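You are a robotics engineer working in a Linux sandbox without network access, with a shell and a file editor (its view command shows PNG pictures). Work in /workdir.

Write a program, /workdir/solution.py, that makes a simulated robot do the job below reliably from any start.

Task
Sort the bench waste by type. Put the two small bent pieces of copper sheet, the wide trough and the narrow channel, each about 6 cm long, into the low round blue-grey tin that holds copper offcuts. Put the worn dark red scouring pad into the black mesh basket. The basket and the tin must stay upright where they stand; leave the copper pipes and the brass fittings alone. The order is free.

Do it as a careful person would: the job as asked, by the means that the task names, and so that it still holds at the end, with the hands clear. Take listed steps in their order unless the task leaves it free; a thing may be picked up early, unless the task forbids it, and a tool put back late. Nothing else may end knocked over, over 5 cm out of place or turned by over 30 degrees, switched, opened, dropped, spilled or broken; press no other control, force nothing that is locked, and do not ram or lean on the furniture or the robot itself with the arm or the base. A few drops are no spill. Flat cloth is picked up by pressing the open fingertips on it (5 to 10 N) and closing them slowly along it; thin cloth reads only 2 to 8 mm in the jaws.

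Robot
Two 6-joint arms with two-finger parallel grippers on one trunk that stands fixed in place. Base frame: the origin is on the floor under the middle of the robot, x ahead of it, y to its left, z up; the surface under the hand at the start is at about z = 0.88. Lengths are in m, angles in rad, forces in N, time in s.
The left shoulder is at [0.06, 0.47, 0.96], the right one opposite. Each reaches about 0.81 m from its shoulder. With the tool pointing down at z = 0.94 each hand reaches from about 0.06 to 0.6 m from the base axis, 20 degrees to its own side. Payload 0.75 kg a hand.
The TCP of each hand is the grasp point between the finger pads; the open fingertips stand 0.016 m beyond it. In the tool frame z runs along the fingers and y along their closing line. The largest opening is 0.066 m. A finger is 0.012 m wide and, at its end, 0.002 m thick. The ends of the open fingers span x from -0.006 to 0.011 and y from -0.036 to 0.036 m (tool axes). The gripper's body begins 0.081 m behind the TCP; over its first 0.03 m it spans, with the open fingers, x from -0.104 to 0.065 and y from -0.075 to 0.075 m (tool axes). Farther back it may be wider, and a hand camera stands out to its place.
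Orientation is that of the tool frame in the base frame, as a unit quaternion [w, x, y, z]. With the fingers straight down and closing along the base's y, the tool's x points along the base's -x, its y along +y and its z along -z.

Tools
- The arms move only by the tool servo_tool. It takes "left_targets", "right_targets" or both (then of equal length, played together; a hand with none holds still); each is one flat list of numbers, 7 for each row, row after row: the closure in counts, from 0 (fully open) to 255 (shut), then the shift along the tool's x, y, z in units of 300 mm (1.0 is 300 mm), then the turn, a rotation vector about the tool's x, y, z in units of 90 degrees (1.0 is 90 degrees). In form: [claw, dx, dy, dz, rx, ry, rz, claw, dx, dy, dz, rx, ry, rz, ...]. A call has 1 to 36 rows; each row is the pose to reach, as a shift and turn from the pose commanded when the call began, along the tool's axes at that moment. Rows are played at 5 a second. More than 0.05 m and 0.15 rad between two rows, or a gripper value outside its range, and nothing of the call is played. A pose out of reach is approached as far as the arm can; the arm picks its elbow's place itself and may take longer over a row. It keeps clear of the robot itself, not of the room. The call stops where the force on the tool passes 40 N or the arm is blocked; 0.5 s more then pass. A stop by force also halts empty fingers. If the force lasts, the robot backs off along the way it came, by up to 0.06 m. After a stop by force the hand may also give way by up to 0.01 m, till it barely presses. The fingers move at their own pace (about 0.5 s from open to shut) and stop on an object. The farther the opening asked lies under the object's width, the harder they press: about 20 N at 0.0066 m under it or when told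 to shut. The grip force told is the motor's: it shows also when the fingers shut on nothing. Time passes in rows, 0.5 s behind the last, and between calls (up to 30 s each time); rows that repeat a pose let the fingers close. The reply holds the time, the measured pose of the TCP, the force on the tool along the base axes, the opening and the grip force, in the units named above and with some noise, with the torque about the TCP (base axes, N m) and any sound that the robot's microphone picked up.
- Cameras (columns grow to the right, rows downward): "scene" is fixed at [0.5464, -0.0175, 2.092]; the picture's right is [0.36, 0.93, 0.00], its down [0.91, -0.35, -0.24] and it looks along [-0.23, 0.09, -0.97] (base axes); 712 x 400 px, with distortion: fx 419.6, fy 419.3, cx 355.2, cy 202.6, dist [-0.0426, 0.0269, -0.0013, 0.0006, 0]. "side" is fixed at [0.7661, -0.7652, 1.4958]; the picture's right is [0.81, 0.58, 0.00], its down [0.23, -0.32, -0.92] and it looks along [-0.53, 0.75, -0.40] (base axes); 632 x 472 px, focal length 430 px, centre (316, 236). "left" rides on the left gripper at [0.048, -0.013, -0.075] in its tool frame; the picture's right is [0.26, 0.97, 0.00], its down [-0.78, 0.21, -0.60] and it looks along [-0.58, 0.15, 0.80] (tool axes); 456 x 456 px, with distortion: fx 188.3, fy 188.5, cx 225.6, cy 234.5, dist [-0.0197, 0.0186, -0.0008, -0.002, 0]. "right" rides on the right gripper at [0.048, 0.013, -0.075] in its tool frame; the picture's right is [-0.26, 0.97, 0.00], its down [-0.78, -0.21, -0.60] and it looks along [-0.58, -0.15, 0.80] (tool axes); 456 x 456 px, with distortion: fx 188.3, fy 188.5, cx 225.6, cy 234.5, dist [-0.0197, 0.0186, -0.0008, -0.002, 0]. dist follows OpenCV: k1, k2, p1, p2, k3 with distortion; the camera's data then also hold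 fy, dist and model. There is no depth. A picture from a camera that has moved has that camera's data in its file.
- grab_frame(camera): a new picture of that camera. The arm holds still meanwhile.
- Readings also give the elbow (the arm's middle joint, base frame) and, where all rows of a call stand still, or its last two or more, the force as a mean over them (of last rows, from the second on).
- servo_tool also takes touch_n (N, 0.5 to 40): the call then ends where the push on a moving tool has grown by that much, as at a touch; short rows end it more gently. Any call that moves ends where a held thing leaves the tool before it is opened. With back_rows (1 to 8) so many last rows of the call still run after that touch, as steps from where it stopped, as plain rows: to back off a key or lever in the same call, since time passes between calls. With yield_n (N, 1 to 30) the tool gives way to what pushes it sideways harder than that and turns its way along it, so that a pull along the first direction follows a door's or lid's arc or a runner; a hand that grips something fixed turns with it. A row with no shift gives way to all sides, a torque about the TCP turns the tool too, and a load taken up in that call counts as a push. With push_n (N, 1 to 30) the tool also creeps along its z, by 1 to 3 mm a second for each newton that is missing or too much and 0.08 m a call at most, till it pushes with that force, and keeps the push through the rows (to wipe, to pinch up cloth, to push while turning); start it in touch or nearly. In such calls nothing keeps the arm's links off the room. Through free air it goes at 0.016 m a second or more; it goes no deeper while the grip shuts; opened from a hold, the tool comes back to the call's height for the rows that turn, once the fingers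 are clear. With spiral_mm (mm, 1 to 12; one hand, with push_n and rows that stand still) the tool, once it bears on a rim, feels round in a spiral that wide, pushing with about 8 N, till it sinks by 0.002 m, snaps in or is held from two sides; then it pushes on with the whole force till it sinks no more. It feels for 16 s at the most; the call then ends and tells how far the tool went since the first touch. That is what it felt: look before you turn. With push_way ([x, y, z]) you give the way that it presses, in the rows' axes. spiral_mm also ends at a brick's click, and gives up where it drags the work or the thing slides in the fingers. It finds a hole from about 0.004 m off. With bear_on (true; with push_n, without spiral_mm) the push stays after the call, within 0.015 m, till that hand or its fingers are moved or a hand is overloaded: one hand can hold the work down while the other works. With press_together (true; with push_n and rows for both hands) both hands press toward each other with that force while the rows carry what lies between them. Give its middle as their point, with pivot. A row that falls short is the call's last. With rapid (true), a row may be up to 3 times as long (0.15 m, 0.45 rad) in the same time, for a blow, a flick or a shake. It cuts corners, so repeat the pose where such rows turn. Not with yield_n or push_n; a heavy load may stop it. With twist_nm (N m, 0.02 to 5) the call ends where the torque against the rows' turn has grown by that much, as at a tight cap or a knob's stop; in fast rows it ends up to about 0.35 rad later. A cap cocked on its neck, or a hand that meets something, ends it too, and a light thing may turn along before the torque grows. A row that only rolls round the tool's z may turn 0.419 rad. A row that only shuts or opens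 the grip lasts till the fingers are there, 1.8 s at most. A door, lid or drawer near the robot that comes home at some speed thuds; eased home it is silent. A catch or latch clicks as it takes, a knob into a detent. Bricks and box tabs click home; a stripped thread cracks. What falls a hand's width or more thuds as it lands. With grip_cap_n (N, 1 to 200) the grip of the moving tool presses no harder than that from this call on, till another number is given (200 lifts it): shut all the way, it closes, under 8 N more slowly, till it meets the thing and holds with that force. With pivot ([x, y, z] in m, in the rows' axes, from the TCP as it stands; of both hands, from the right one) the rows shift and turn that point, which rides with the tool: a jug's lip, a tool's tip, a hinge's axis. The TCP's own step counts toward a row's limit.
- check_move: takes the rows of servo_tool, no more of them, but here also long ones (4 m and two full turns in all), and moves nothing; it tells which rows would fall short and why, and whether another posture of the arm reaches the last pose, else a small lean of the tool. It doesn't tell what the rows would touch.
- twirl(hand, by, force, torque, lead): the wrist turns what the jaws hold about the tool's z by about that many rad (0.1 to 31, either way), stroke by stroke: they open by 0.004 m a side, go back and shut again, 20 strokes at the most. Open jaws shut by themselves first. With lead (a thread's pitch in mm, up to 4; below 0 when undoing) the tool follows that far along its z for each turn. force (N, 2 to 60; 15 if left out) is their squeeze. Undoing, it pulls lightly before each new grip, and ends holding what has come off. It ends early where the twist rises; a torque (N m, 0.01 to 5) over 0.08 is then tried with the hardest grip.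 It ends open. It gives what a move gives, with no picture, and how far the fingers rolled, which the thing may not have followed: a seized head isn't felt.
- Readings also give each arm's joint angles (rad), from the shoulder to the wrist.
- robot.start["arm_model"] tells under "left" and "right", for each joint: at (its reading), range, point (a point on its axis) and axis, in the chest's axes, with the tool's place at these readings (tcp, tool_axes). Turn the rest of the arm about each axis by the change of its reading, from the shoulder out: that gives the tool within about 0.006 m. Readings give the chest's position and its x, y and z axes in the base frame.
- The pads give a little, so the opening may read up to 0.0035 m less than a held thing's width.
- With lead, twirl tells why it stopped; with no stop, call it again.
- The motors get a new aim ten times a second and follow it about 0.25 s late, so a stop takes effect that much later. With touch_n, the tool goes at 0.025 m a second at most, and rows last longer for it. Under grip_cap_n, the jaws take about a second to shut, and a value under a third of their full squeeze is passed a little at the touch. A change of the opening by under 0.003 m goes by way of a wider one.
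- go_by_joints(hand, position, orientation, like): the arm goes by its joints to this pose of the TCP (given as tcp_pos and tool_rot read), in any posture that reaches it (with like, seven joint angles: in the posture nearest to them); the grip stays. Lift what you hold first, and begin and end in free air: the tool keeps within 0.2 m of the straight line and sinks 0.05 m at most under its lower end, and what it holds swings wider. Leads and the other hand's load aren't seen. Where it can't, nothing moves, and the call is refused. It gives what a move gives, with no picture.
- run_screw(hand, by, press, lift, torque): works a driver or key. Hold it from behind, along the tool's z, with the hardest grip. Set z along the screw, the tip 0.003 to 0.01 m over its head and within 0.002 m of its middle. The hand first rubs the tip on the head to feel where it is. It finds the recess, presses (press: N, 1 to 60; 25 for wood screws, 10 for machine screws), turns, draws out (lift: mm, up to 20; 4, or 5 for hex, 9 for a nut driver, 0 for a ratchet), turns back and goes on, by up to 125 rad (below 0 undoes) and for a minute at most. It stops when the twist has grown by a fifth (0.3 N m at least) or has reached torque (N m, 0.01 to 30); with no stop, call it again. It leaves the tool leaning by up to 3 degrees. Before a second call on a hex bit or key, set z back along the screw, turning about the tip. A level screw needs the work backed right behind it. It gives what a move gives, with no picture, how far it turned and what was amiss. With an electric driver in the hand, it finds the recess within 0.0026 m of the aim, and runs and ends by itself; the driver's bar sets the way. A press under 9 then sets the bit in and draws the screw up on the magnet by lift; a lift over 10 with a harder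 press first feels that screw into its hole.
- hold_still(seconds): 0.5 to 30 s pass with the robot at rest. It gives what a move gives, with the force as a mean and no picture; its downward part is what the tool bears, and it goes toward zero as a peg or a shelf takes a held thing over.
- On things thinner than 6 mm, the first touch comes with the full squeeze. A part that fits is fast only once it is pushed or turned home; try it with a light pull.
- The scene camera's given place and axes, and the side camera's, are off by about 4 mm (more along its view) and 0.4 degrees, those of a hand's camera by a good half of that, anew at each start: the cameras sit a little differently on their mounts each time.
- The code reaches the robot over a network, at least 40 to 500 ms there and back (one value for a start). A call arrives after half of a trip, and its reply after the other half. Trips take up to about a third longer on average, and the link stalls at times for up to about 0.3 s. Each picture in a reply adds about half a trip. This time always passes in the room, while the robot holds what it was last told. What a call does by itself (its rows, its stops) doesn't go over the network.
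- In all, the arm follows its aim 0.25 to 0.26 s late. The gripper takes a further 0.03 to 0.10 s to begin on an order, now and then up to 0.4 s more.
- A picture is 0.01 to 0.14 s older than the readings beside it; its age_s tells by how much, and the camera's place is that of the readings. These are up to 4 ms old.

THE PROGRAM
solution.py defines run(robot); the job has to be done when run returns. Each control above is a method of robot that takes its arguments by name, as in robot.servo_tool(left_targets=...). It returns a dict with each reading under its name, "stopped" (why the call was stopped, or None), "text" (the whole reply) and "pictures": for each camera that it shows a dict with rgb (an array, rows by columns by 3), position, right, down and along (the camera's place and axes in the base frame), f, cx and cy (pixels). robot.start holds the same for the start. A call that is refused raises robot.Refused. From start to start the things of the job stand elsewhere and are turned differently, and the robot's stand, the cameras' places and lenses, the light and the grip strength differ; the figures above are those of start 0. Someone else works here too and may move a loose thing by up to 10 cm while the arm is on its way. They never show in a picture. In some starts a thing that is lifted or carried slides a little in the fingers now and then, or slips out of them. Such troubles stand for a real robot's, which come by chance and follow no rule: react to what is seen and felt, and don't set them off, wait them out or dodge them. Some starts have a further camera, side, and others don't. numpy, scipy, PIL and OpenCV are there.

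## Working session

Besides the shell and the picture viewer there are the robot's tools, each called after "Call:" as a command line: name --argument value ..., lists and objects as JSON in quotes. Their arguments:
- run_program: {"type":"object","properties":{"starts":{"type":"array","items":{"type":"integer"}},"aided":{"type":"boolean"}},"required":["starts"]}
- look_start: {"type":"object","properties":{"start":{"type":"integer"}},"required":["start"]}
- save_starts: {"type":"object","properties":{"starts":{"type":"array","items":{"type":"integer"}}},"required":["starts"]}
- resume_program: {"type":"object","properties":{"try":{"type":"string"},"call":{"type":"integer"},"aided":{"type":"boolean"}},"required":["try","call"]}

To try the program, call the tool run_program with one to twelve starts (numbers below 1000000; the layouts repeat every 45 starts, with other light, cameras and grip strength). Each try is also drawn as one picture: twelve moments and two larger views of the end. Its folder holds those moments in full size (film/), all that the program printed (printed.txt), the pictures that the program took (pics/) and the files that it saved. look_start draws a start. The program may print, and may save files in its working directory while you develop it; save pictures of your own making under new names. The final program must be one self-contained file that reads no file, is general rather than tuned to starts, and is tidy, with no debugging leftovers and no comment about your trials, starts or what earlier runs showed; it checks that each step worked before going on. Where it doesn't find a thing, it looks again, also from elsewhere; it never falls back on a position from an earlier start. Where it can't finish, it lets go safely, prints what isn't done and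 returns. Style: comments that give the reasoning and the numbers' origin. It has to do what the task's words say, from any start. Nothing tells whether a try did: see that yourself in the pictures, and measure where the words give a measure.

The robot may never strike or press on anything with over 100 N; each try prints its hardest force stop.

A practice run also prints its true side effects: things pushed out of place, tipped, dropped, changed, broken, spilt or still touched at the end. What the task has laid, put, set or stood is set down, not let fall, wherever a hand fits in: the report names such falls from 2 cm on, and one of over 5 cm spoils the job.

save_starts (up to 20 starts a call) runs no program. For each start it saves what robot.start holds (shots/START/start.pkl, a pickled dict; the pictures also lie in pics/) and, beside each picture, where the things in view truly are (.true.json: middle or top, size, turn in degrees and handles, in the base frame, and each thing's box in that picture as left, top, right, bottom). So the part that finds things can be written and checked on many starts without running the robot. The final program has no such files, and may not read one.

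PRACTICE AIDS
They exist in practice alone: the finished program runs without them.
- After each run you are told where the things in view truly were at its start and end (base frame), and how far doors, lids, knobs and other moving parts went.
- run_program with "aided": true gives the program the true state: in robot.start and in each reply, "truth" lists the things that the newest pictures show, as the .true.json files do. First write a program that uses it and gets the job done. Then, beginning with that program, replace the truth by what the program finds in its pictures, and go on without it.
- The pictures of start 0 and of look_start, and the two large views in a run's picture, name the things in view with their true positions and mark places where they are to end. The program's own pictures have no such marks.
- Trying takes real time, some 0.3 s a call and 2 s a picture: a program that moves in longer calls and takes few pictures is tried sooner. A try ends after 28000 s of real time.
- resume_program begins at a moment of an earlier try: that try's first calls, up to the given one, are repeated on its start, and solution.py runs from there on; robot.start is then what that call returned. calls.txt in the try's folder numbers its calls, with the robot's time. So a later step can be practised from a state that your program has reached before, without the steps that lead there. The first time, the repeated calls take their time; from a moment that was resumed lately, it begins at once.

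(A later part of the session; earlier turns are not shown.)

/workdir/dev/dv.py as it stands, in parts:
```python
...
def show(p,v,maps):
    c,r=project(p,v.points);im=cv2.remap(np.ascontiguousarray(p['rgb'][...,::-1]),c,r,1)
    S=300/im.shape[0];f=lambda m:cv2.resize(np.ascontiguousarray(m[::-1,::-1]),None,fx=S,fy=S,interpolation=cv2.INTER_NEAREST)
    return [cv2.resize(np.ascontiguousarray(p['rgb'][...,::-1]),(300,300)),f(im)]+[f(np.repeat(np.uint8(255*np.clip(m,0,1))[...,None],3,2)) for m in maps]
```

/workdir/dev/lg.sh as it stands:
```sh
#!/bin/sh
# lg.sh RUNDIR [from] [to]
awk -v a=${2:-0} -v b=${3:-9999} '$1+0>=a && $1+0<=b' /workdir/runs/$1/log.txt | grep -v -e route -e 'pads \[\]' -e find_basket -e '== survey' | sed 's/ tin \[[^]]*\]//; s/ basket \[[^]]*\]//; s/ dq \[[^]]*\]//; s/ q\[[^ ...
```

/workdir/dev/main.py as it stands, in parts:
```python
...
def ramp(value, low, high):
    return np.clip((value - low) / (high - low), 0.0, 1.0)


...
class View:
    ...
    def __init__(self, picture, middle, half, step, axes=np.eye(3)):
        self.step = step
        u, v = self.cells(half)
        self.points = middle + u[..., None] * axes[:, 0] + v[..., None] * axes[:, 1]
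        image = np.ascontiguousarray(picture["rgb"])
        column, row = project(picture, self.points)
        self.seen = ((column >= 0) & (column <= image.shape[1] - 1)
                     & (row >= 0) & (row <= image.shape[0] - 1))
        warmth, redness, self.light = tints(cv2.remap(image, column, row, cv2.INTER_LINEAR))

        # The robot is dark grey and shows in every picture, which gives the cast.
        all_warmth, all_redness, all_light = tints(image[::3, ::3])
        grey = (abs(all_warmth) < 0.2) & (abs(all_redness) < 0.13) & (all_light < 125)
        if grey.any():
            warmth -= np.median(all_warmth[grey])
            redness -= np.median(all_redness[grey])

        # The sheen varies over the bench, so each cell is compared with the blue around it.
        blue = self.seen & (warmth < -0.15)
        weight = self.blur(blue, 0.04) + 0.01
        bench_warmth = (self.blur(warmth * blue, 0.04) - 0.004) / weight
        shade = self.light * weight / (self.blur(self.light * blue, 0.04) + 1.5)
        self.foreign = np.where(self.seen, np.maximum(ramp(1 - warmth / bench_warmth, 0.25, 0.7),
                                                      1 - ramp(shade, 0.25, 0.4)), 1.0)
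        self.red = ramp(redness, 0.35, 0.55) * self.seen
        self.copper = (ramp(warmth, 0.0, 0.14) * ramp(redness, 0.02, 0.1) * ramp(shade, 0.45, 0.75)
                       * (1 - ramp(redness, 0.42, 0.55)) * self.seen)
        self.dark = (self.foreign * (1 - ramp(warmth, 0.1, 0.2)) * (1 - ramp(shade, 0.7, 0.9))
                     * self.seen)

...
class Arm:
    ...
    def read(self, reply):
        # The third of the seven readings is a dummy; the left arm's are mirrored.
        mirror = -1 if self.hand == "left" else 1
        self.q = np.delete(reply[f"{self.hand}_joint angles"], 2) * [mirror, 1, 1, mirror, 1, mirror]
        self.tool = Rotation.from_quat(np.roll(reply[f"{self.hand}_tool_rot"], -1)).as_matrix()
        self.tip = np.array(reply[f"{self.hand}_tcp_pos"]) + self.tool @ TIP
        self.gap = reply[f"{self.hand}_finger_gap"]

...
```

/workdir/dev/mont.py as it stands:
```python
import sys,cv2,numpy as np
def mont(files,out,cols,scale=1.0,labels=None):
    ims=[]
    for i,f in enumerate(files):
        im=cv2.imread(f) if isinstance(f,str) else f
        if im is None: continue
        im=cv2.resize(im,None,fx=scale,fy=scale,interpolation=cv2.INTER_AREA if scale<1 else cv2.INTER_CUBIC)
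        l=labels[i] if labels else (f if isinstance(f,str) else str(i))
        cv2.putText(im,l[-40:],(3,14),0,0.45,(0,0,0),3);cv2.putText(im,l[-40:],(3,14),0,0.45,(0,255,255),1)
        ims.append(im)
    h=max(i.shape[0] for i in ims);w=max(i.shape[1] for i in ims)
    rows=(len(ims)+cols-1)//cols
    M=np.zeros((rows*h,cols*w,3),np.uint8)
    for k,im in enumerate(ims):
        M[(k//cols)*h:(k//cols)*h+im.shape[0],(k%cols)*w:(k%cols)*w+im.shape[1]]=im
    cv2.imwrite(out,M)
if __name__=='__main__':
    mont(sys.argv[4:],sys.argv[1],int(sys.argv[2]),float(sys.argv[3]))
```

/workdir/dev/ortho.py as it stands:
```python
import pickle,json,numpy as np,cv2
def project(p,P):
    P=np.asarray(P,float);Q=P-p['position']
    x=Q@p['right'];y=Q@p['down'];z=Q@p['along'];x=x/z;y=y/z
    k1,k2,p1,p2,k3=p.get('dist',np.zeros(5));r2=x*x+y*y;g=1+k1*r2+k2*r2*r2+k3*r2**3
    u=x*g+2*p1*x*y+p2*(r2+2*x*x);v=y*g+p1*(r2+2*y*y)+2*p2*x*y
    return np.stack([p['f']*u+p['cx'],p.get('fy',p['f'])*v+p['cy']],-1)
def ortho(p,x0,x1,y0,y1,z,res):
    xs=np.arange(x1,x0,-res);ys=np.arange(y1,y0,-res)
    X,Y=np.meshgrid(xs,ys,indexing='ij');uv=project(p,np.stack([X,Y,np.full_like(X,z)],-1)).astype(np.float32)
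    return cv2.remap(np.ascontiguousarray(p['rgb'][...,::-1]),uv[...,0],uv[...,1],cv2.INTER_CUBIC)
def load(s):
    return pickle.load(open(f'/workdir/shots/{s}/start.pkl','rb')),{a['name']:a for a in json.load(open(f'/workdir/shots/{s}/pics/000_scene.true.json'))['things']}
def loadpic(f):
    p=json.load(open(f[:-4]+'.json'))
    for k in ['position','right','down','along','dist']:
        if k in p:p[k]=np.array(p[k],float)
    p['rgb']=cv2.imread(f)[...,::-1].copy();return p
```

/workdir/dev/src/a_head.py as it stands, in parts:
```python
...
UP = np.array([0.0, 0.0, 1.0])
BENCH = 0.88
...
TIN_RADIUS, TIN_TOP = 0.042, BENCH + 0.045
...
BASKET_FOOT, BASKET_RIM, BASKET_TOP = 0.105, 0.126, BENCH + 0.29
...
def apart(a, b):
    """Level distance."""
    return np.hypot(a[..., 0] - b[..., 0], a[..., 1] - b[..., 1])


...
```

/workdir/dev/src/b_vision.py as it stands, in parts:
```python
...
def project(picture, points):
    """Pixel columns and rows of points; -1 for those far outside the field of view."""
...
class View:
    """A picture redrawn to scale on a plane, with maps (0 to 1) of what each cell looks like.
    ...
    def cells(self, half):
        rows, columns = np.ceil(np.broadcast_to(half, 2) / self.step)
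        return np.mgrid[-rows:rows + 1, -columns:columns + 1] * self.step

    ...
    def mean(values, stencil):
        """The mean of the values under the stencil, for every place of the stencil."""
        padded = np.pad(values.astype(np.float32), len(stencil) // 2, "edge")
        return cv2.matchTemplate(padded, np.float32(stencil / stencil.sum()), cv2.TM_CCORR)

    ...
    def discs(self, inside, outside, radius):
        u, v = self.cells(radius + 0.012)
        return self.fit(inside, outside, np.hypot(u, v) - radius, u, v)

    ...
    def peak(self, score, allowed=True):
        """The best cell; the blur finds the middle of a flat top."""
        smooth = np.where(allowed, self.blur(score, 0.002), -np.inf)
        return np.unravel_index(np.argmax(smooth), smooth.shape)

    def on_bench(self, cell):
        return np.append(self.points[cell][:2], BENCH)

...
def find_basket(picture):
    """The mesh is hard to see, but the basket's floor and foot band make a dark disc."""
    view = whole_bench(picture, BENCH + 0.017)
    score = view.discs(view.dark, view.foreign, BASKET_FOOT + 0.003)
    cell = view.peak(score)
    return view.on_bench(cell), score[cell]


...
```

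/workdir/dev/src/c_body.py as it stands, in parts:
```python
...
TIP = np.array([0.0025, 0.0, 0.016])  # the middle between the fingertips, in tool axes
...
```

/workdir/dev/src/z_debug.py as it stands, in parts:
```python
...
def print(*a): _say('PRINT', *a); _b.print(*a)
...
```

```bash
cd /workdir; ls runs/017_start5/ runs/017_start5/pics | head -70 | tr '\n' ' '; cat dev/crop.py dev/dv.py
```

```text
runs/017_start5/: calls.txt film film.png log.txt pics printed.txt solution.py  runs/017_start5/pics: 000_left.json 000_left.png 000_right.json 000_right.png 000_scene.json 000_scene.png 000_side.json 000_side.png 004_scene.json 004_scene.png 009_left.json 009_left.png 011_left.json 011_left.png 033_scene.json 033_scene.png 034_side.json 034_side.png 037_left.json 037_left.png 041_right.json 041_right.png 043_right.json 043_right.png 054_right.json 054_right.png 058_scene.json 058_scene.png 062_right.json 062_right.png 064_right.json 064_right.png 075_right.json 075_right.png 086_scene.json 086_scene.png 088_right.json 088_right.png 091_right.json 091_right.png 101_right.json 101_right.png 104_scene.json 104_scene.png 106_right.json 106_right.png 109_right.json 109_right.png 118_right.json 118_right.png 121_scene.json 121_scene.png 123_right.json 123_right.png 125_right.json 125_right.png 135_right.json 135_right.png 139_scene.json 139_scene.png # montage of a run's pictures, with the fixed cameras cropped round a point
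import sys,glob;sys.path.insert(0,'/workdir/dev')
from ortho import *;from mont import mont
run=sys.argv[1];c=np.array(eval(sys.argv[2]));half=float(sys.argv[3]);cols=int(sys.argv[4]);S=int(sys.argv[5]) if len(sys.argv)>5 else 340
lo,hi=(int(sys.argv[6]),int(sys.argv[7])) if len(sys.argv)>7 else (1,9999)
ims=[];L=[]
for f in sorted(glob.glob(glob.glob(f'/workdir/runs/{run}*')[0]+'/pics/*.png')):
    n=f.split('/')[-1][:-4]
    if not lo<=int(n.split('_')[0])<=hi:continue
    p=loadpic(f);im=p['rgb'][...,::-1]
    if 'side' in n or 'scene' in n:
        u,v=project(p,c);r=half*p['f']/((c-p['position'])@p['along'])
        Mx=np.array([[S/2/r,0,-(u-r)*S/2/r],[0,S/2/r,-(v-r)*S/2/r]]);im=cv2.warpAffine(np.ascontiguousarray(im),Mx,(S,S),flags=cv2.INTER_CUBIC)
    else: im=cv2.resize(np.ascontiguousarray(im[30:330,78:378]),(S,S),interpolation=cv2.INTER_CUBIC)
    ims.append(im);L.append(n)
mont(ims,'/workdir/view/a.png',cols,1,L)
import sys;sys.path.insert(0,'/workdir/dev')
from ortho import loadpic;from mont import mont
import glob
exec(open('/workdir/dev/main.py').read())
def pic(run,n): return loadpic(glob.glob(f'/workdir/runs/{run}*/pics/{n:03d}_*.png')[0])
def show(p,v,maps):
    c,r=project(p,v.points);im=cv2.remap(np.ascontiguousarray(p['rgb'][...,::-1]),c,r,1)
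    S=300/im.shape[0];f=lambda m:cv2.resize(np.ascontiguousarray(m[::-1,::-1]),None,fx=S,fy=S,interpolation=cv2.INTER_NEAREST)
    return [cv2.resize(np.ascontiguousarray(p['rgb'][...,::-1]),(300,300)),f(im)]+[f(np.repeat(np.uint8(255*np.clip(m,0,1))[...,None],3,2)) for m in maps]
```

```bash
cd /workdir; python3 dev/crop.py 017_start5 "[0.57,-0.09,0.885]" 0.1 4 400 41 101
```

```text
(no output)
```

View /workdir/view/a.png

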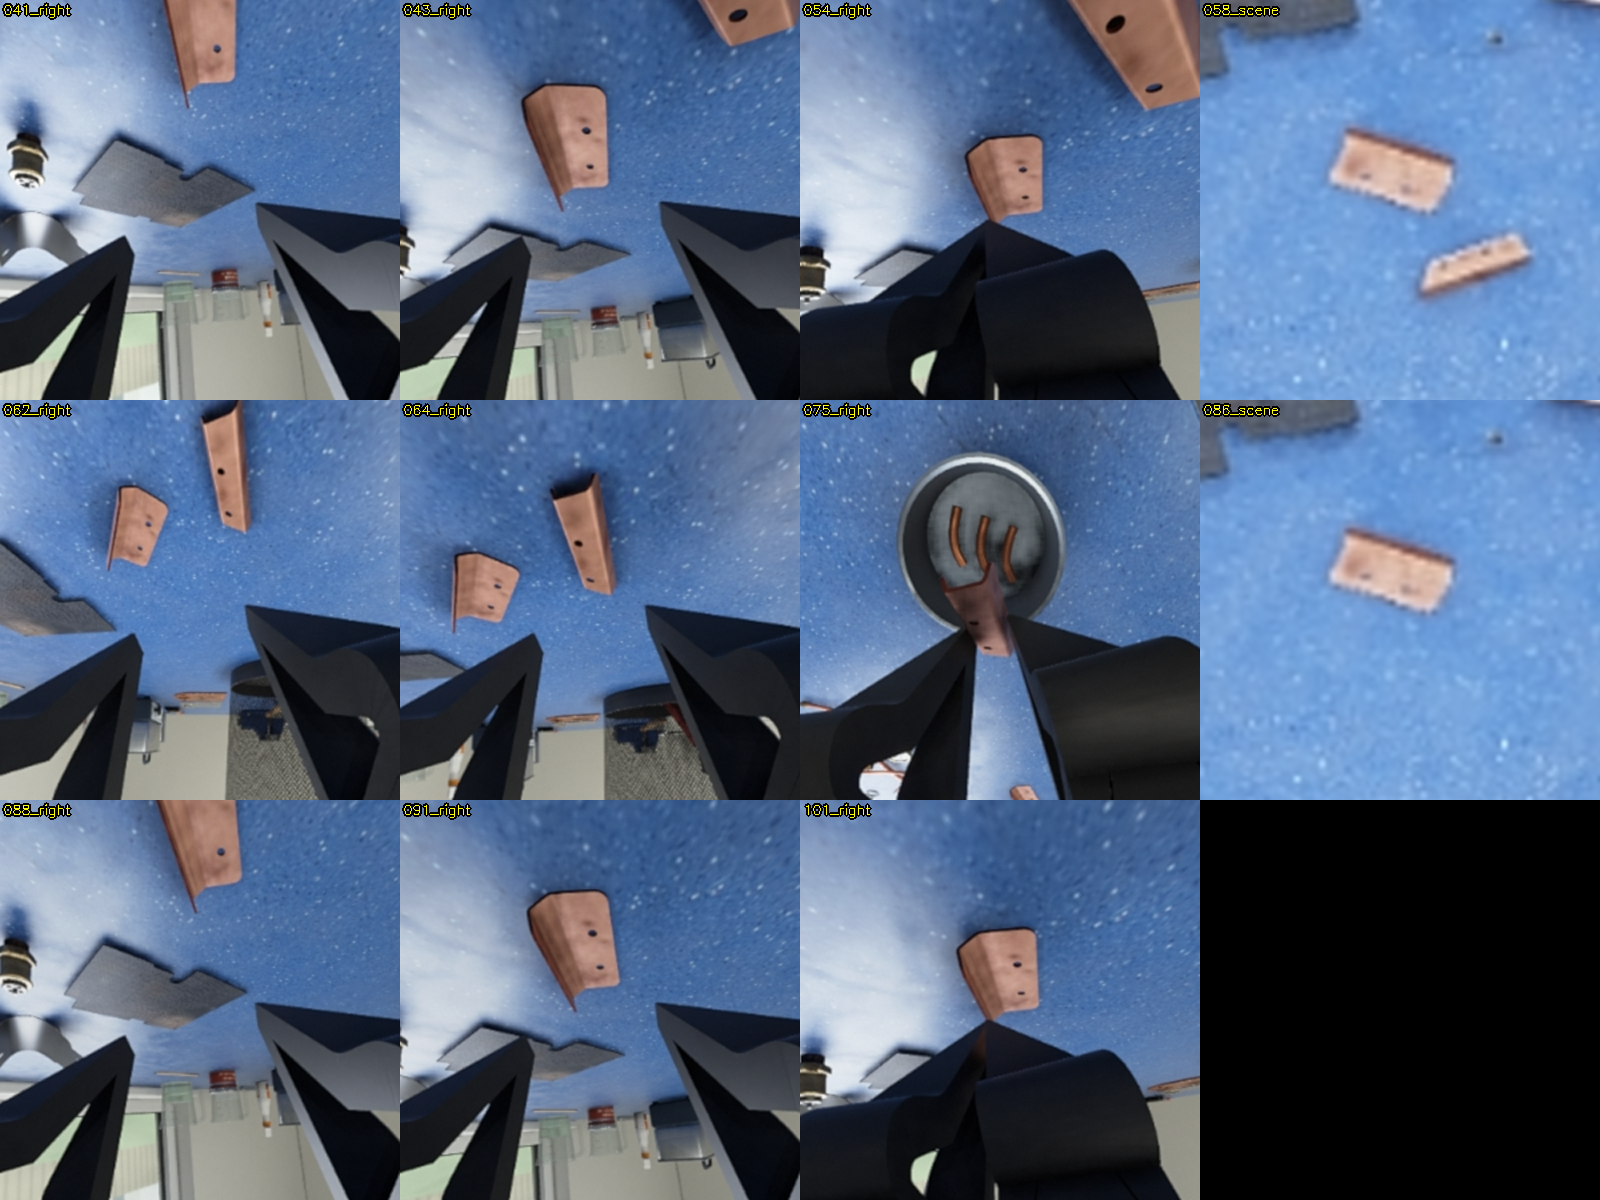

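```bash
cd /workdir; dev/lg.sh 017_start1 55 150 | sed 's/ pad \[[^]]*\]//' | tail -32; echo; dev/lg.sh 017_start2 55 260 | sed 's/ pad \[[^]]*\]//' | grep -e land -e jaws -e STOP -e carry -e in_hand -e PRINT -e 'pic scene' -e '== slide' -e press -e pieces
```

```text
 99.8 pieces [channel(0.5275 -0.0700 a120 s0.82), channel(0.3000 0.6825 a70 s0.46)] 
 99.8 plan_grip Touch(right c0.22 tilt44 hd-260 d0.561 gap0.046) 
 99.8 == carry channel(0.5275 -0.0700 a120 s0.82) Touch(right c0.22 tilt44 hd-260 d0.561 gap0.046)
109.5 r go [ 0.535 -0.071 0.963] err [ 3. -3. -5.] F [-21. -11. -2.] g 0.0462 
109.5 pic right call 46 trough [0.367, -0.334, 0.894] channel [0.532, -0.061, 0.884]
109.5 pieces [channel(0.5305 -0.0685 a120 s0.83), trough(0.5185 -0.0790 a50 s0.23)] 1.1s
109.5 plan_grip Touch(right c0.25 tilt44 hd-260 d0.564 gap0.046) 
112.7 r go [ 0.534 -0.067 0.919] err [ 0. -0. 0.] F [-24. -13. -2.] g 0.0462 
112.7 pic right call 48 trough [0.367, -0.334, 0.894] channel [0.532, -0.061, 0.884]
112.7 pieces [channel(0.5290 -0.0715 a120 s0.78), trough(0.5170 -0.0820 a50 s0.25)] 1.2s
112.7 plan_grip Touch(right c0.22 tilt44 hd-260 d0.561 gap0.046) 
116.2 r go [ 0.527 -0.071 0.894] err [-3. 0. -3.] F [-1. -0. 4.] g 0.0462 
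123.2 r land [ 0.526 -0.072 0.878] low 0.872 894.3 890.5 886.3 881.2 877.6 877.5 877.6 F [-10. -6. 4.]
125.8 r jaws [ 0.526 -0.072 0.877] F [-13. -7. 2.] g 0.0152 30.9
128.0 r go [ 0.531 -0.07 0.966] err [-1. 1. 5.] F [19. 11. -1.] g 0.0152 
128.0 == put_in_tin
131.7 r go [ 0.382 -0.331 0.967] err [-2. 1. -3.] F [13. 6. 2.] g 0.0152 
131.7 pic right call 59 trough [0.367, -0.334, 0.894] channel [0.384, -0.325, 0.957]
131.7 find_tin [[ 0.376 -0.338 0.88 ], 0.627] 
131.7 piece_in_hand [0.323, [ 0.381 -0.33 0.97 ]] 
134.5 r go [ 0.378 -0.339 0.931] err [ 2. -0. 2.] F [2. 1. 7.] g 0.0152 
139.1 r land [ 0.377 -0.34 0.916] low 0.915 931.4 926.4 923.2 917.7 915.8 F [ 1. 0. 10.]
141.0 r jaws [ 0.375 -0.341 0.913] F [-5. -3. 0.] g 0.0272 0.1
143.4 r go [ 0.376 -0.34 0.982] err [ 1. 0. -0.] F [-2. -0. -9.] g 0.0272 
147.6 r go [ 0.285 -0.577 1.224] err [-0. 2. 1.] F [ 1. 1. -10.] g 0.0303 
147.6 pic scene call 68 trough [0.372, -0.339, 0.893] channel [0.383, -0.333, 0.898]
147.6 find_tin [[ 0.372 -0.345 0.88 ], 0.913] 
147.6 pieces [channel(0.3000 0.6825 a70 s0.46), trough(0.3100 0.4625 a70 s0.45)] 1.2s
147.6 plan_grip Touch(none) 
147.6 plan_slide Touch(none) 1.2s
147.6 PRINT Not done: 1 of the copper pieces not in the tin.
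147.6 real 245 cpu 15

 55.4 pic scene call 25 trough [0.511, 0.039, 0.884] channel [0.514, -0.04, 0.884]
 55.4 pieces [trough(0.5125 0.0425 a170 s0.83), channel(0.5150 -0.0400 a130 s0.79)] 1.1s
 55.4 == slide trough(0.5125 0.0425 a170 s0.83) Touch(right c0.34 tilt50 hd74 d0.544 gap0.003 by [-0.1 -0.075])
 65.5 pieces [trough(0.5110 0.0455 a160 s0.92), channel(0.5005 0.0725 a65 s0.18)] 1.2s
 70.5 pieces [channel(0.5170 0.0440 a145 s0.83), channel(0.4915 0.0425 a40 s0.33)] 1.2s
 78.6 r land [0.516 0.046 0.893] low 0.873 896.7 894.9 893.4 893.1 893.2 F [-11. -7. 3.]
 87.0 r go [ 0.402 -0.048 0.892] err [9. 6. 0.] F [12. 11. 8.] g 0.003 press
 97.5 pic scene call 41 trough [0.399, -0.046, 0.884] channel [0.514, -0.04, 0.884]
 97.5 pieces [trough(0.4000 -0.0425 a0 s0.87), channel(0.5150 -0.0400 a130 s0.79)] 1.4s
 97.5 == carry trough(0.4000 -0.0425 a0 s0.87) Touch(right c0.01 tilt12 hd0 d0.538 gap0.053)
105.8 pieces [trough(0.3910 -0.0395 a170 s0.96), channel(0.5020 -0.0455 a125 s0.90)] 1.2s
108.1 pieces [trough(0.3925 -0.0440 a170 s0.94), channel(0.4975 -0.0485 a130 s0.91)] 1.1s
115.3 r land [ 0.393 -0.043 0.882] low 0.869 899.0 894.9 892.7 887.2 882.3 881.5 881.5 F [ -8. -14. 0.]
117.1 r jaws [ 0.394 -0.043 0.882] F [1. 1. 6.] g 0.0056 23.3
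118.8 piece_in_hand [0.280, [ 0.397 -0.026 0.975]] 
121.7 piece_in_hand [0.282, [ 0.407 -0.314 0.969]] 
126.0 r land [ 0.399 -0.331 0.903] low 0.901 915.6 910.2 908.4 903.1 F [-5. -3. 2.]
127.6 r jaws [ 0.399 -0.331 0.901] F [1. 1. 3.] g 0.015 0.0
132.6 pic scene call 66 trough [0.403, -0.332, 0.889] channel [0.514, -0.04, 0.884]
132.6 pieces [channel(0.5150 -0.0400 a130 s0.79), trough(0.2650 0.4775 a120 s0.44)] 1.0s
132.6 == slide channel(0.5150 -0.0400 a130 s0.79) Touch(right c0.28 tilt33 hd18 d0.534 gap0.003 by [-0.075 -0.075])
143.5 pieces [channel(0.5105 -0.0385 a125 s0.94), channel(0.4850 -0.0295 a10 s0.25)] 1.1s
148.9 pieces [channel(0.5120 -0.0415 a130 s0.93), channel(0.5210 -0.0280 a15 s0.29)] 
158.1 r land [ 0.513 -0.041 0.89 ] low 0.871 893.9 889.9 889.6 889.6 F [-0. 0. 6.]
163.5 r go [ 0.447 -0.085 0.883] err [10. 5. -6.] F [17. 15. 8.] g 0.0021 press
172.2 pic scene call 81 trough [0.403, -0.332, 0.889] channel [0.514, -0.04, 0.884]
172.2 pieces [channel(0.5150 -0.0400 a130 s0.82), channel(0.2575 0.7000 a110 s0.44)] 
172.2 == slide channel(0.5150 -0.0400 a130 s0.82) Touch(right c0.28 tilt33 hd18 d0.534 gap0.003 by [-0.075 -0.075])
183.0 pieces [channel(0.5090 -0.0370 a130 s0.94), channel(0.5180 -0.0235 a10 s0.24)] 
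188.1 pieces [channel(0.5105 -0.0415 a130 s0.93), channel(0.5195 -0.0280 a15 s0.29)] 1.4s
196.4 r land [ 0.512 -0.043 0.889] low 0.871 893.0 891.0 889.3 889.2 889.1 F [-10. -13. 4.]
201.8 r go [ 0.449 -0.086 0.883] err [13. 6. -6.] F [17. 17. 8.] g 0.0024 press
209.6 pic scene call 96 trough [0.403, -0.332, 0.889] channel [0.514, -0.04, 0.884]
209.6 pieces [channel(0.5150 -0.0400 a130 s0.80), trough(0.2650 0.4775 a120 s0.44)] 
209.6 == slide channel(0.5150 -0.0400 a130 s0.80) Touch(right c0.28 tilt33 hd18 d0.534 gap0.003 by [-0.075 -0.075])
220.8 pieces [channel(0.5105 -0.0370 a130 s0.94), channel(0.5090 -0.0595 a35 s0.24)] 
225.2 pieces [channel(0.5105 -0.0415 a130 s0.93), channel(0.5195 -0.0280 a10 s0.30)] 
232.3 r land [ 0.507 -0.043 0.887] low 0.871 891.0 887.4 887.3 886.7 F [-6. -7. 3.]
237.7 r go [ 0.444 -0.085 0.882] err [12. 8. -4.] F [17. 15. 8.] g 0.003 press
245.4 pic scene call 110 trough [0.403, -0.332, 0.889] channel [0.515, -0.039, 0.884]
245.4 pieces [channel(0.5150 -0.0375 a130 s0.83), trough(0.2650 0.4775 a120 s0.44)] 1.1s
245.4 == slide channel(0.5150 -0.0375 a130 s0.83) Touch(right c0.28 tilt33 hd19 d0.536 gap0.003 by [-0.075 -0.075])
256.5 pieces [channel(0.5120 -0.0360 a125 s0.94), channel(0.5300 -0.0345 a60 s0.25)] 1.5s
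```

```bash
cd /workdir; dev/lg.sh 017_start1 80 99.7 | sed 's/ pad \[[^]]*\]//'; ls runs/017_start1/pics/*.png | tr '\n' ' ' | sed 's#runs/017_start1/pics/##g'; cat > dev/sel.py <<'E'
# montage of the pictures taken just before log lines matching a word
import sys,glob,re;sys.path.insert(0,'/workdir/dev')
import cv2,numpy as np
from mont import mont
def calls(d,word):
    out=[];last=None
    for l in open(d+'/log.txt'):
        m=re.search(r'pic (\w+) call (\d+)',l)
        if m:last=m
        elif word in l and last and (not out or out[-1][0]!=int(last[2])):out.append((int(last[2]),last[1],l))
    return out
def files(d):
    "call number -> picture file, by order"
    fs=[f for f in sorted(glob.glob(d+'/pics/*.png')) if not f.split('/')[-1].startswith('000')]
    ns=[int(m[2]) for m in re.finditer(r'pic (\w+) call (\d+)',open(d+'/log.txt').read())]
    return dict(zip(ns,fs))
if __name__=='__main__':
    ims=[];L=[];S=int(sys.argv[4])
    for d in sorted(glob.glob('/workdir/runs/'+sys.argv[1]+'*')):
        F=files(d)
        for n,cam,l in calls(d,sys.argv[2]):
            if cam in('scene','side'):continue
            im=cv2.imread(F[n]);ims.append(cv2.resize(im[20:340,68:388],(S,S),interpolation=cv2.INTER_AREA));L.append(d.split('start')[-1]+':'+F[n].split('/')[-1][:3]+' '+re.findall(r'-?\d\.\d\d\d',l.split(sys.argv[2])[1]+'0.000')[-2 if 'tin' in sys.argv[2] else 0])
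    mont(ims,'/workdir/view/a.png',int(sys.argv[3]),1,L)
E
python3 dev/sel.py 017 find_tin 5 300
```

```text
 81.7 r go [ 0.605 -0.056 0.898] err [1. 0. 1.] F [-14. -17. 2.] g 0.0589 
 86.5 r land [ 0.603 -0.056 0.889] low 0.873 898.3 893.2 889.5 889.7 889.2 F [-15. -18. 2.]
 88.7 r jaws [ 0.605 -0.054 0.894] F [-10. -11. 3.] g 0.0003 29.6
 90.8 r go [ 0.606 -0.052 0.983] err [-1. 0. 5.] F [16. 17. -2.] g 0.0002 
 90.8 pic right call 38 trough [0.616, -0.073, 0.972] channel [0.532, -0.061, 0.884]
 90.8 piece_in_hand [0.257, [ 0.587 -0.057 0.983]] 
 90.8 == put_in_tin
 94.9 r go [ 0.39 -0.328 0.97 ] err [-1. 1. -0.] F [14. 8. 1.] g 0.0002 
 94.9 pic right call 40 trough [0.384, -0.339, 0.962] channel [0.532, -0.061, 0.884]
 94.9 find_tin [[ 0.376 -0.337 0.88 ], 0.579] 
 94.9 piece_in_hand [0.132, [ 0.379 -0.329 0.986]] 
 94.9 pic right call 41 trough [0.384, -0.339, 0.962] channel [0.532, -0.061, 0.884]
 94.9 piece_in_hand [0.125, [ 0.379 -0.329 0.986]] 
 94.9 PRINT Trying again: the trough has slipped out.
000_left.png 000_right.png 000_scene.png 000_side.png 004_scene.png 009_left.png 011_left.png 034_scene.png 038_right.png 040_right.png 051_right.png 053_right.png 054_right.png 057_scene.png 061_right.png 063_right.png 077_right.png 088_scene.png 
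```

View /workdir/view/a.png

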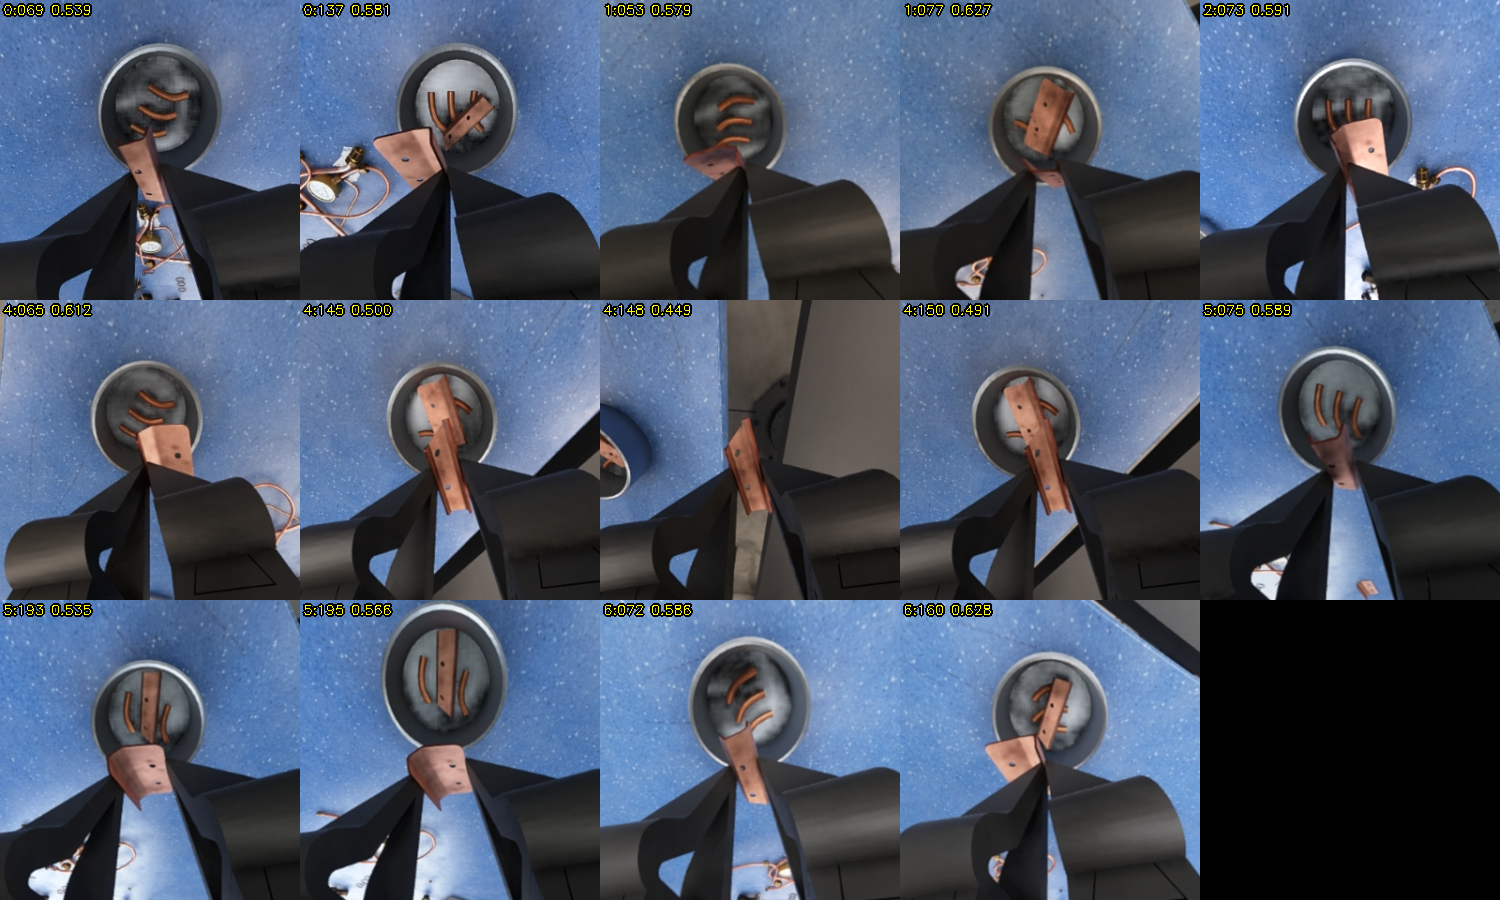

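```bash
cd /workdir; cat > dev/t1.py <<'E'
exec(open('/workdir/dev/dv.py').read())
from sel import calls, files
import re
def tip_of(p):
    # tool frame from camera frame
    cam=np.array([[0.26,0.97,0.0],[-0.78,0.21,-0.60],[-0.58,0.15,0.80]]); pos=np.array([0.048,-0.013,-0.075])
    if p['name']=='right': cam=np.array([[-0.26,0.97,0],[-0.78,-0.21,-0.60],[-0.58,-0.15,0.80]]);pos=np.array([0.048,0.013,-0.075])
    W=np.array([p['right'],p['down'],p['along']]);R=Rotation.from_matrix(W.T@cam).as_matrix()
    return p['position']-R@pos+R@TIP,R
def tin_below(picture, tin, tip):
    view = View(picture, tin + (TIN_TOP - BENCH) * UP, 0.16, 0.0015)
    visible = (project(picture, view.points)[1] < project(picture, tip)[1]) * view.seen * (1 - view.copper)
    radius = np.hypot(*view.cells(TIN_RADIUS + 0.01)) - TIN_RADIUS
    def share(values, stencil):
        return view.mean(values * visible, stencil) / np.maximum(view.mean(visible, stencil), 0.4)
    wall, band = abs(radius + 0.006) < 0.003, abs(radius - 0.006) < 0.004
    s1 = share(view.dark, wall) + share(1-view.dark, band) - 1
    s2 = share(view.foreign, radius<0) + share(1-view.foreign, band) - 1
    return view,s1,s2
if __name__=='__main__':
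  ims=[]
  for d in sorted(glob.glob('/workdir/runs/'+sys.argv[1]+'*')):
    F=files(d);log=open(d+'/log.txt').read()
    for n,cam,l in calls(d,sys.argv[2]):
        if cam in('scene','side'):continue
        p=loadpic(F[n]);p['name']=cam;tip,R=tip_of(p)
        m=re.search(r'call %d .*tin (\[[^]]*\])'%n,log);tin=np.array(eval(m[1]));tin[2]=BENCH
        v,s1,s2=tin_below(p,tin,tip);o=[]
        for s in (s1,s2,(s1+s2)/2):
            c=v.peak(s);far=apart(v.points,v.points[c])>0.03
            o.append('%s %.2f/%.2f'%(((v.on_bench(c)-tin)[:2]*1000).round(),s[c],s[far].max()))
        print(F[n][-22:],*o)
        if len(ims)<24 and n%2: ims+=show(p,v,[v.foreign,v.dark,s1,s2])
  mont(ims,'/workdir/view/a.png',6,0.8)
E
python3 dev/t1.py 017 find_tin
```

```text
rt0/pics/069_right.png [-3.  3.] 0.84/0.18 [-5.  3.] 0.88/0.25 [-5.  3.] 0.85/0.15
rt0/pics/137_right.png [-6.  3.] 0.91/0.32 [-8.  3.] 0.93/0.34 [-8.  3.] 0.92/0.33
rt1/pics/053_right.png [ 5. -2.] 0.86/0.21 [ 3. -2.] 0.94/0.28 [ 5. -2.] 0.89/0.21
rt1/pics/077_right.png [ 5. -2.] 0.90/0.26 [ 3. -3.] 0.93/0.42 [ 3. -2.] 0.93/0.27
rt2/pics/073_right.png [0. 6.] 0.86/0.27 [-3.  6.] 0.93/0.27 [-2.  6.] 0.89/0.20
rt4/pics/065_right.png [-3.  0.] 0.93/0.42 [-3.  0.] 0.95/0.52 [-3.  0.] 0.94/0.34
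rt4/pics/145_right.png [-8.  0.] 0.79/0.51 [-8.  0.] 0.92/0.59 [-8.  0.] 0.85/0.46
rt4/pics/148_right.png [-31.  -6.] 0.34/0.27 [-18.  -8.] 0.54/0.46 [-29.  -5.] 0.39/0.36
rt4/pics/150_right.png [-9.  0.] 0.75/0.43 [-9.  0.] 0.92/0.49 [-9.  0.] 0.84/0.38
rt5/pics/075_right.png [ 0. -2.] 0.86/0.32 [-2. -3.] 0.94/0.46 [ 0. -2.] 0.90/0.33
rt5/pics/193_right.png [ 2. -2.] 0.81/0.27 [ 0. -2.] 0.94/0.42 [ 0. -2.] 0.88/0.29
rt5/pics/195_right.png [ 0. -2.] 0.93/0.17 [-2. -3.] 0.95/0.31 [-2. -2.] 0.94/0.20
rt6/pics/072_right.png [-3.  2.] 0.69/0.19 [-5.  0.] 0.80/0.29 [-3.  2.] 0.75/0.19
rt6/pics/160_right.png [-3.  2.] 0.79/0.39 [-5.  0.] 0.85/0.52 [-5.  0.] 0.82/0.39
```

View /workdir/view/a.png

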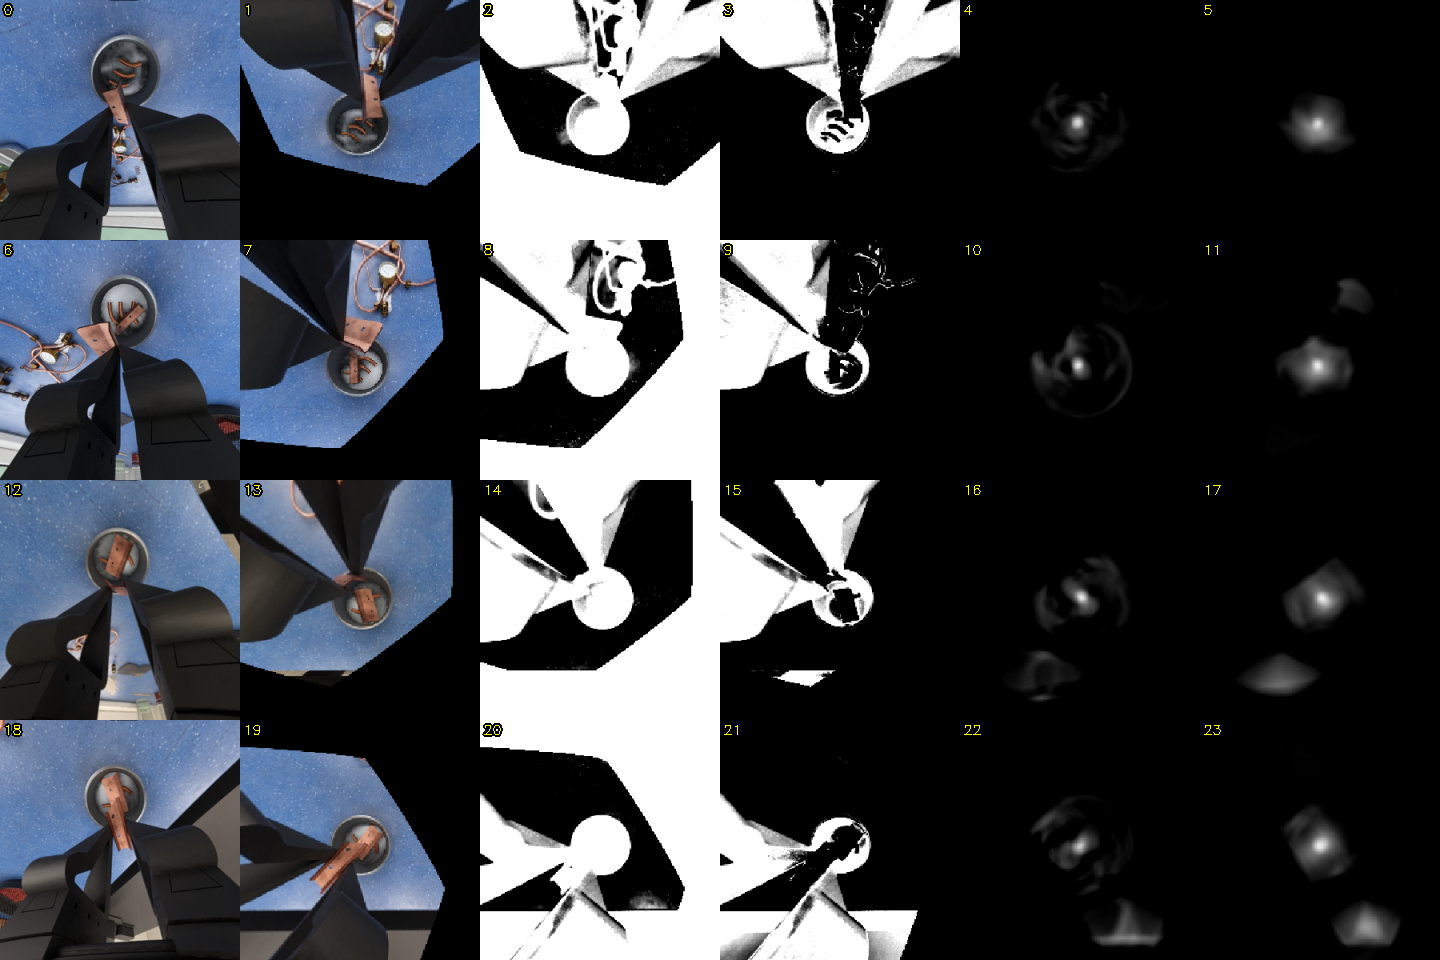

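```bash
cd /workdir; cat > dev/t2.py <<'E'
exec(open('/workdir/dev/t1.py').read().split("if __name__")[0])
def in_hand(picture, tip, tool):
    view = View(picture, tip, 0.03, 0.001, tool)
    x, y = view.cells(0.03)
    warm = ramp(view.warmth, 0.0, 0.14) * ramp(view.redness, 0.02, 0.1) * ramp(view.light,25,45)
    out=[]
    for m in (view.copper,warm):
        near = m[np.hypot(x, y) < 0.01].mean()
        w = m*(abs(x-0.004)<0.008)
        out+=[near,(w*y).sum()/(w.sum()+1)]
    return out,view,warm
src=open('/workdir/dev/main.py').read().replace("        self.red = ramp","        self.warmth,self.redness=warmth,redness\n        self.red = ramp");exec(src)
ims=[];L=[]
for d in sorted(glob.glob('/workdir/runs/'+sys.argv[1]+'*')):
    F=files(d);log=open(d+'/log.txt').read()
    for n,cam,l in calls(d,'piece_in_hand'):
        p=loadpic(F[n]);p['name']=cam;tip,R=tip_of(p)
        line=re.search(r'call %d .*'%n,log)[0]
        P=[(np.linalg.norm(np.array(eval(m[2]))-tip),m[1],np.array(eval(m[2]))) for m in re.finditer(r'(trough|channel) (\[[^]]*\])',line)]
        dd,nm,c=min(P)
        o,v,w=in_hand(p,tip,R)
        print(F[n][-22:-10],nm,'HELD' if c[2]>0.893 and dd<0.035 else 'no  ',((c-tip)@R*1000).round(),'%.2f %.0f | %.2f %.0f'%(o[0],o[1]*1000,o[2],o[3]*1000))
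E
python3 dev/t2.py 01[67]
```

```text
rt3/pics/044 trough HELD [ 6. 10.  4.] 0.19 14 | 0.31 13
rt3/pics/046 trough HELD [ 6. 11.  6.] 0.18 14 | 0.41 12
rt3/pics/080 channel HELD [-1.  0. -4.] 0.70 0 | 0.87 0
rt0/pics/069 channel HELD [-1.  1. -2.] 0.82 -1 | 0.93 -0
rt0/pics/095 trough no   [86. 40. 67.] 0.00 17 | 0.00 24
rt0/pics/096 trough no   [86. 40. 67.] 0.00 14 | 0.00 23
rt0/pics/116 trough no   [19.  1. 19.] 0.16 -0 | 0.25 0
rt0/pics/134 trough HELD [ 5. -5.  6.] 0.17 -15 | 0.20 -14
rt0/pics/137 trough HELD [  5. -13.   0.] 0.22 -14 | 0.33 -13
rt1/pics/051 trough HELD [  2. -22.  13.] 0.24 -10 | 0.26 -10
rt1/pics/053 trough HELD [  3. -11.   8.] 0.10 -14 | 0.17 -13
rt1/pics/054 trough HELD [  3. -11.   8.] 0.10 -14 | 0.17 -13
rt1/pics/077 channel HELD [-7.  3. 10.] 0.40 -2 | 0.55 -2
rt2/pics/071 trough HELD [-4. 11.  4.] 0.12 14 | 0.41 11
rt2/pics/073 trough HELD [-4.  7.  4.] 0.13 14 | 0.45 11
rt4/pics/063 trough HELD [-5. 15.  1.] 0.10 16 | 0.25 14
rt4/pics/065 trough HELD [-7. 14.  1.] 0.10 16 | 0.29 14
rt4/pics/093 channel no   [112.  66.  18.] 0.00 8 | 0.00 7
rt4/pics/150 channel HELD [-0. -2. -3.] 0.62 1 | 0.92 0
rt5/pics/054 trough no   [ 6. 12. 21.] 0.10 10 | 0.11 10
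rt5/pics/075 channel HELD [ 5.  1. -4.] 0.64 -1 | 0.84 -2
rt5/pics/101 trough no   [ 8. 10. 19.] 0.08 8 | 0.16 6
rt5/pics/118 trough no   [ 7. 11. 22.] 0.09 9 | 0.15 7
rt5/pics/135 trough no   [10. 12. 20.] 0.06 9 | 0.13 7
rt5/pics/153 trough no   [-4. 14.  8.] 0.21 13 | 0.26 12
rt5/pics/174 trough no   [ 9. 12. 20.] 0.05 9 | 0.05 9
rt5/pics/195 trough HELD [-9. -0.  4.] 0.99 -1 | 0.99 -3
rt6/pics/072 channel HELD [-3.  2.  0.] 0.78 1 | 0.91 0
rt6/pics/098 trough no   [-2. -2.  7.] 0.31 -12 | 0.44 -11
rt6/pics/119 trough no   [ 8. -2. 18.] 0.17 -7 | 0.31 -6
rt6/pics/141 trough no   [ -9.  20. 105.] 0.00 0 | 0.00 0
rt6/pics/157 trough HELD [-8. -9.  2.] 0.06 -16 | 0.10 -15
rt6/pics/160 trough HELD [ -4. -11.   4.] 0.13 -13 | 0.26 -12
```

```bash
cd /workdir; ls runs/017_start0/film | head -20 | tr '\n' ' '; cat > dev/t3.py <<'E'
exec(open('/workdir/dev/dv.py').read())
import re
def track(picture, basket):
    view = View(picture, basket + 0.017 * UP, 0.24, 0.003)
    score = view.discs(view.dark, view.foreign, BASKET_FOOT + 0.003)
    return view,score
ims=[]
for d in sorted(glob.glob('/workdir/runs/01[67]*')):
    p=loadpic(sorted(glob.glob(d+'/pics/*scene.png'))[-1]);b,s0=find_basket(p);o=[]
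    for f in sorted(glob.glob(d+'/film/*'))[:12]:
        im=cv2.imread(f)[...,::-1]
        if im.shape!=p['rgb'].shape: im=cv2.resize(im,p['rgb'].shape[1::-1])
        q=dict(p,rgb=im);v,s=track(q,b);r=apart(v.points,b)
        c=v.peak(s,r<0.2);o.append('%.0f:%.2f/%.2f'%(r[c]*1000,s[c],s[r>0.03].max()))
        if r[c]>0.008 and len(ims)<24: ims+=show(q,v,[v.dark,s])[1:]
    print(d[-6:],'%.2f'%s0,*o)
mont(ims,'/workdir/view/a.png',6,0.8)
E
python3 dev/t3.py
```

```text
00_0s.png 01_17s.png 02_33s.png 03_59s.png 04_80s.png 05_101s.png 06_121s.png 07_135s.png 08_160s.png 09_199s.png 10_224s.png 11_240s.png start3 0.65 19:0.91/0.60 19:0.91/0.60 19:0.91/0.62 15:0.76/0.55 19:0.76/0.46 19:0.76/0.47 19:0.76/0.47 19:0.76/0.47 19:0.76/0.47 19:0.76/0.47 19:0.76/0.47 19:0.76/0.46
start0 0.52 9:0.73/0.27 9:0.72/0.27 9:0.72/0.27 9:0.75/0.30 13:0.46/0.24 9:0.58/0.14 9:0.58/0.14 9:0.60/0.14 9:0.58/0.14 9:0.58/0.14 9:0.58/0.14 9:0.60/0.14
start1 0.67 9:0.84/0.39 9:0.84/0.39 12:0.81/0.37 9:0.83/0.39 3:0.43/0.23 9:0.63/0.20 9:0.62/0.21 12:0.62/0.21 12:0.62/0.21 12:0.62/0.21 12:0.62/0.20 9:0.63/0.20
start2 0.66 15:0.85/0.60 15:0.85/0.66 15:0.66/0.46 15:0.66/0.45 15:0.66/0.46 15:0.66/0.46 15:0.66/0.45 15:0.66/0.45 15:0.66/0.46 15:0.66/0.46 15:0.67/0.42 15:0.67/0.42
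start4 0.63 22:0.81/0.78 22:0.79/0.76 22:0.64/0.61 22:0.65/0.61 22:0.49/0.45 22:0.64/0.61 22:0.64/0.61 22:0.65/0.61 22:0.64/0.61 22:0.64/0.61 22:0.64/0.61 22:0.64/0.61
start5 0.81 6:0.86/0.32 3:0.84/0.30 7:0.35/0.24 6:0.81/0.28 3:0.80/0.27 3:0.80/0.27 3:0.80/0.27 6:0.81/0.28 3:0.80/0.27 3:0.80/0.27 6:0.81/0.28 6:0.81/0.28
start6 0.61 94:0.84/0.84 9:0.67/0.31 9:0.83/0.36 9:0.84/0.37 16:0.37/0.25 9:0.64/0.17 9:0.64/0.17 9:0.64/0.17 9:0.64/0.17 9:0.64/0.17 9:0.64/0.17 9:0.64/0.17
```

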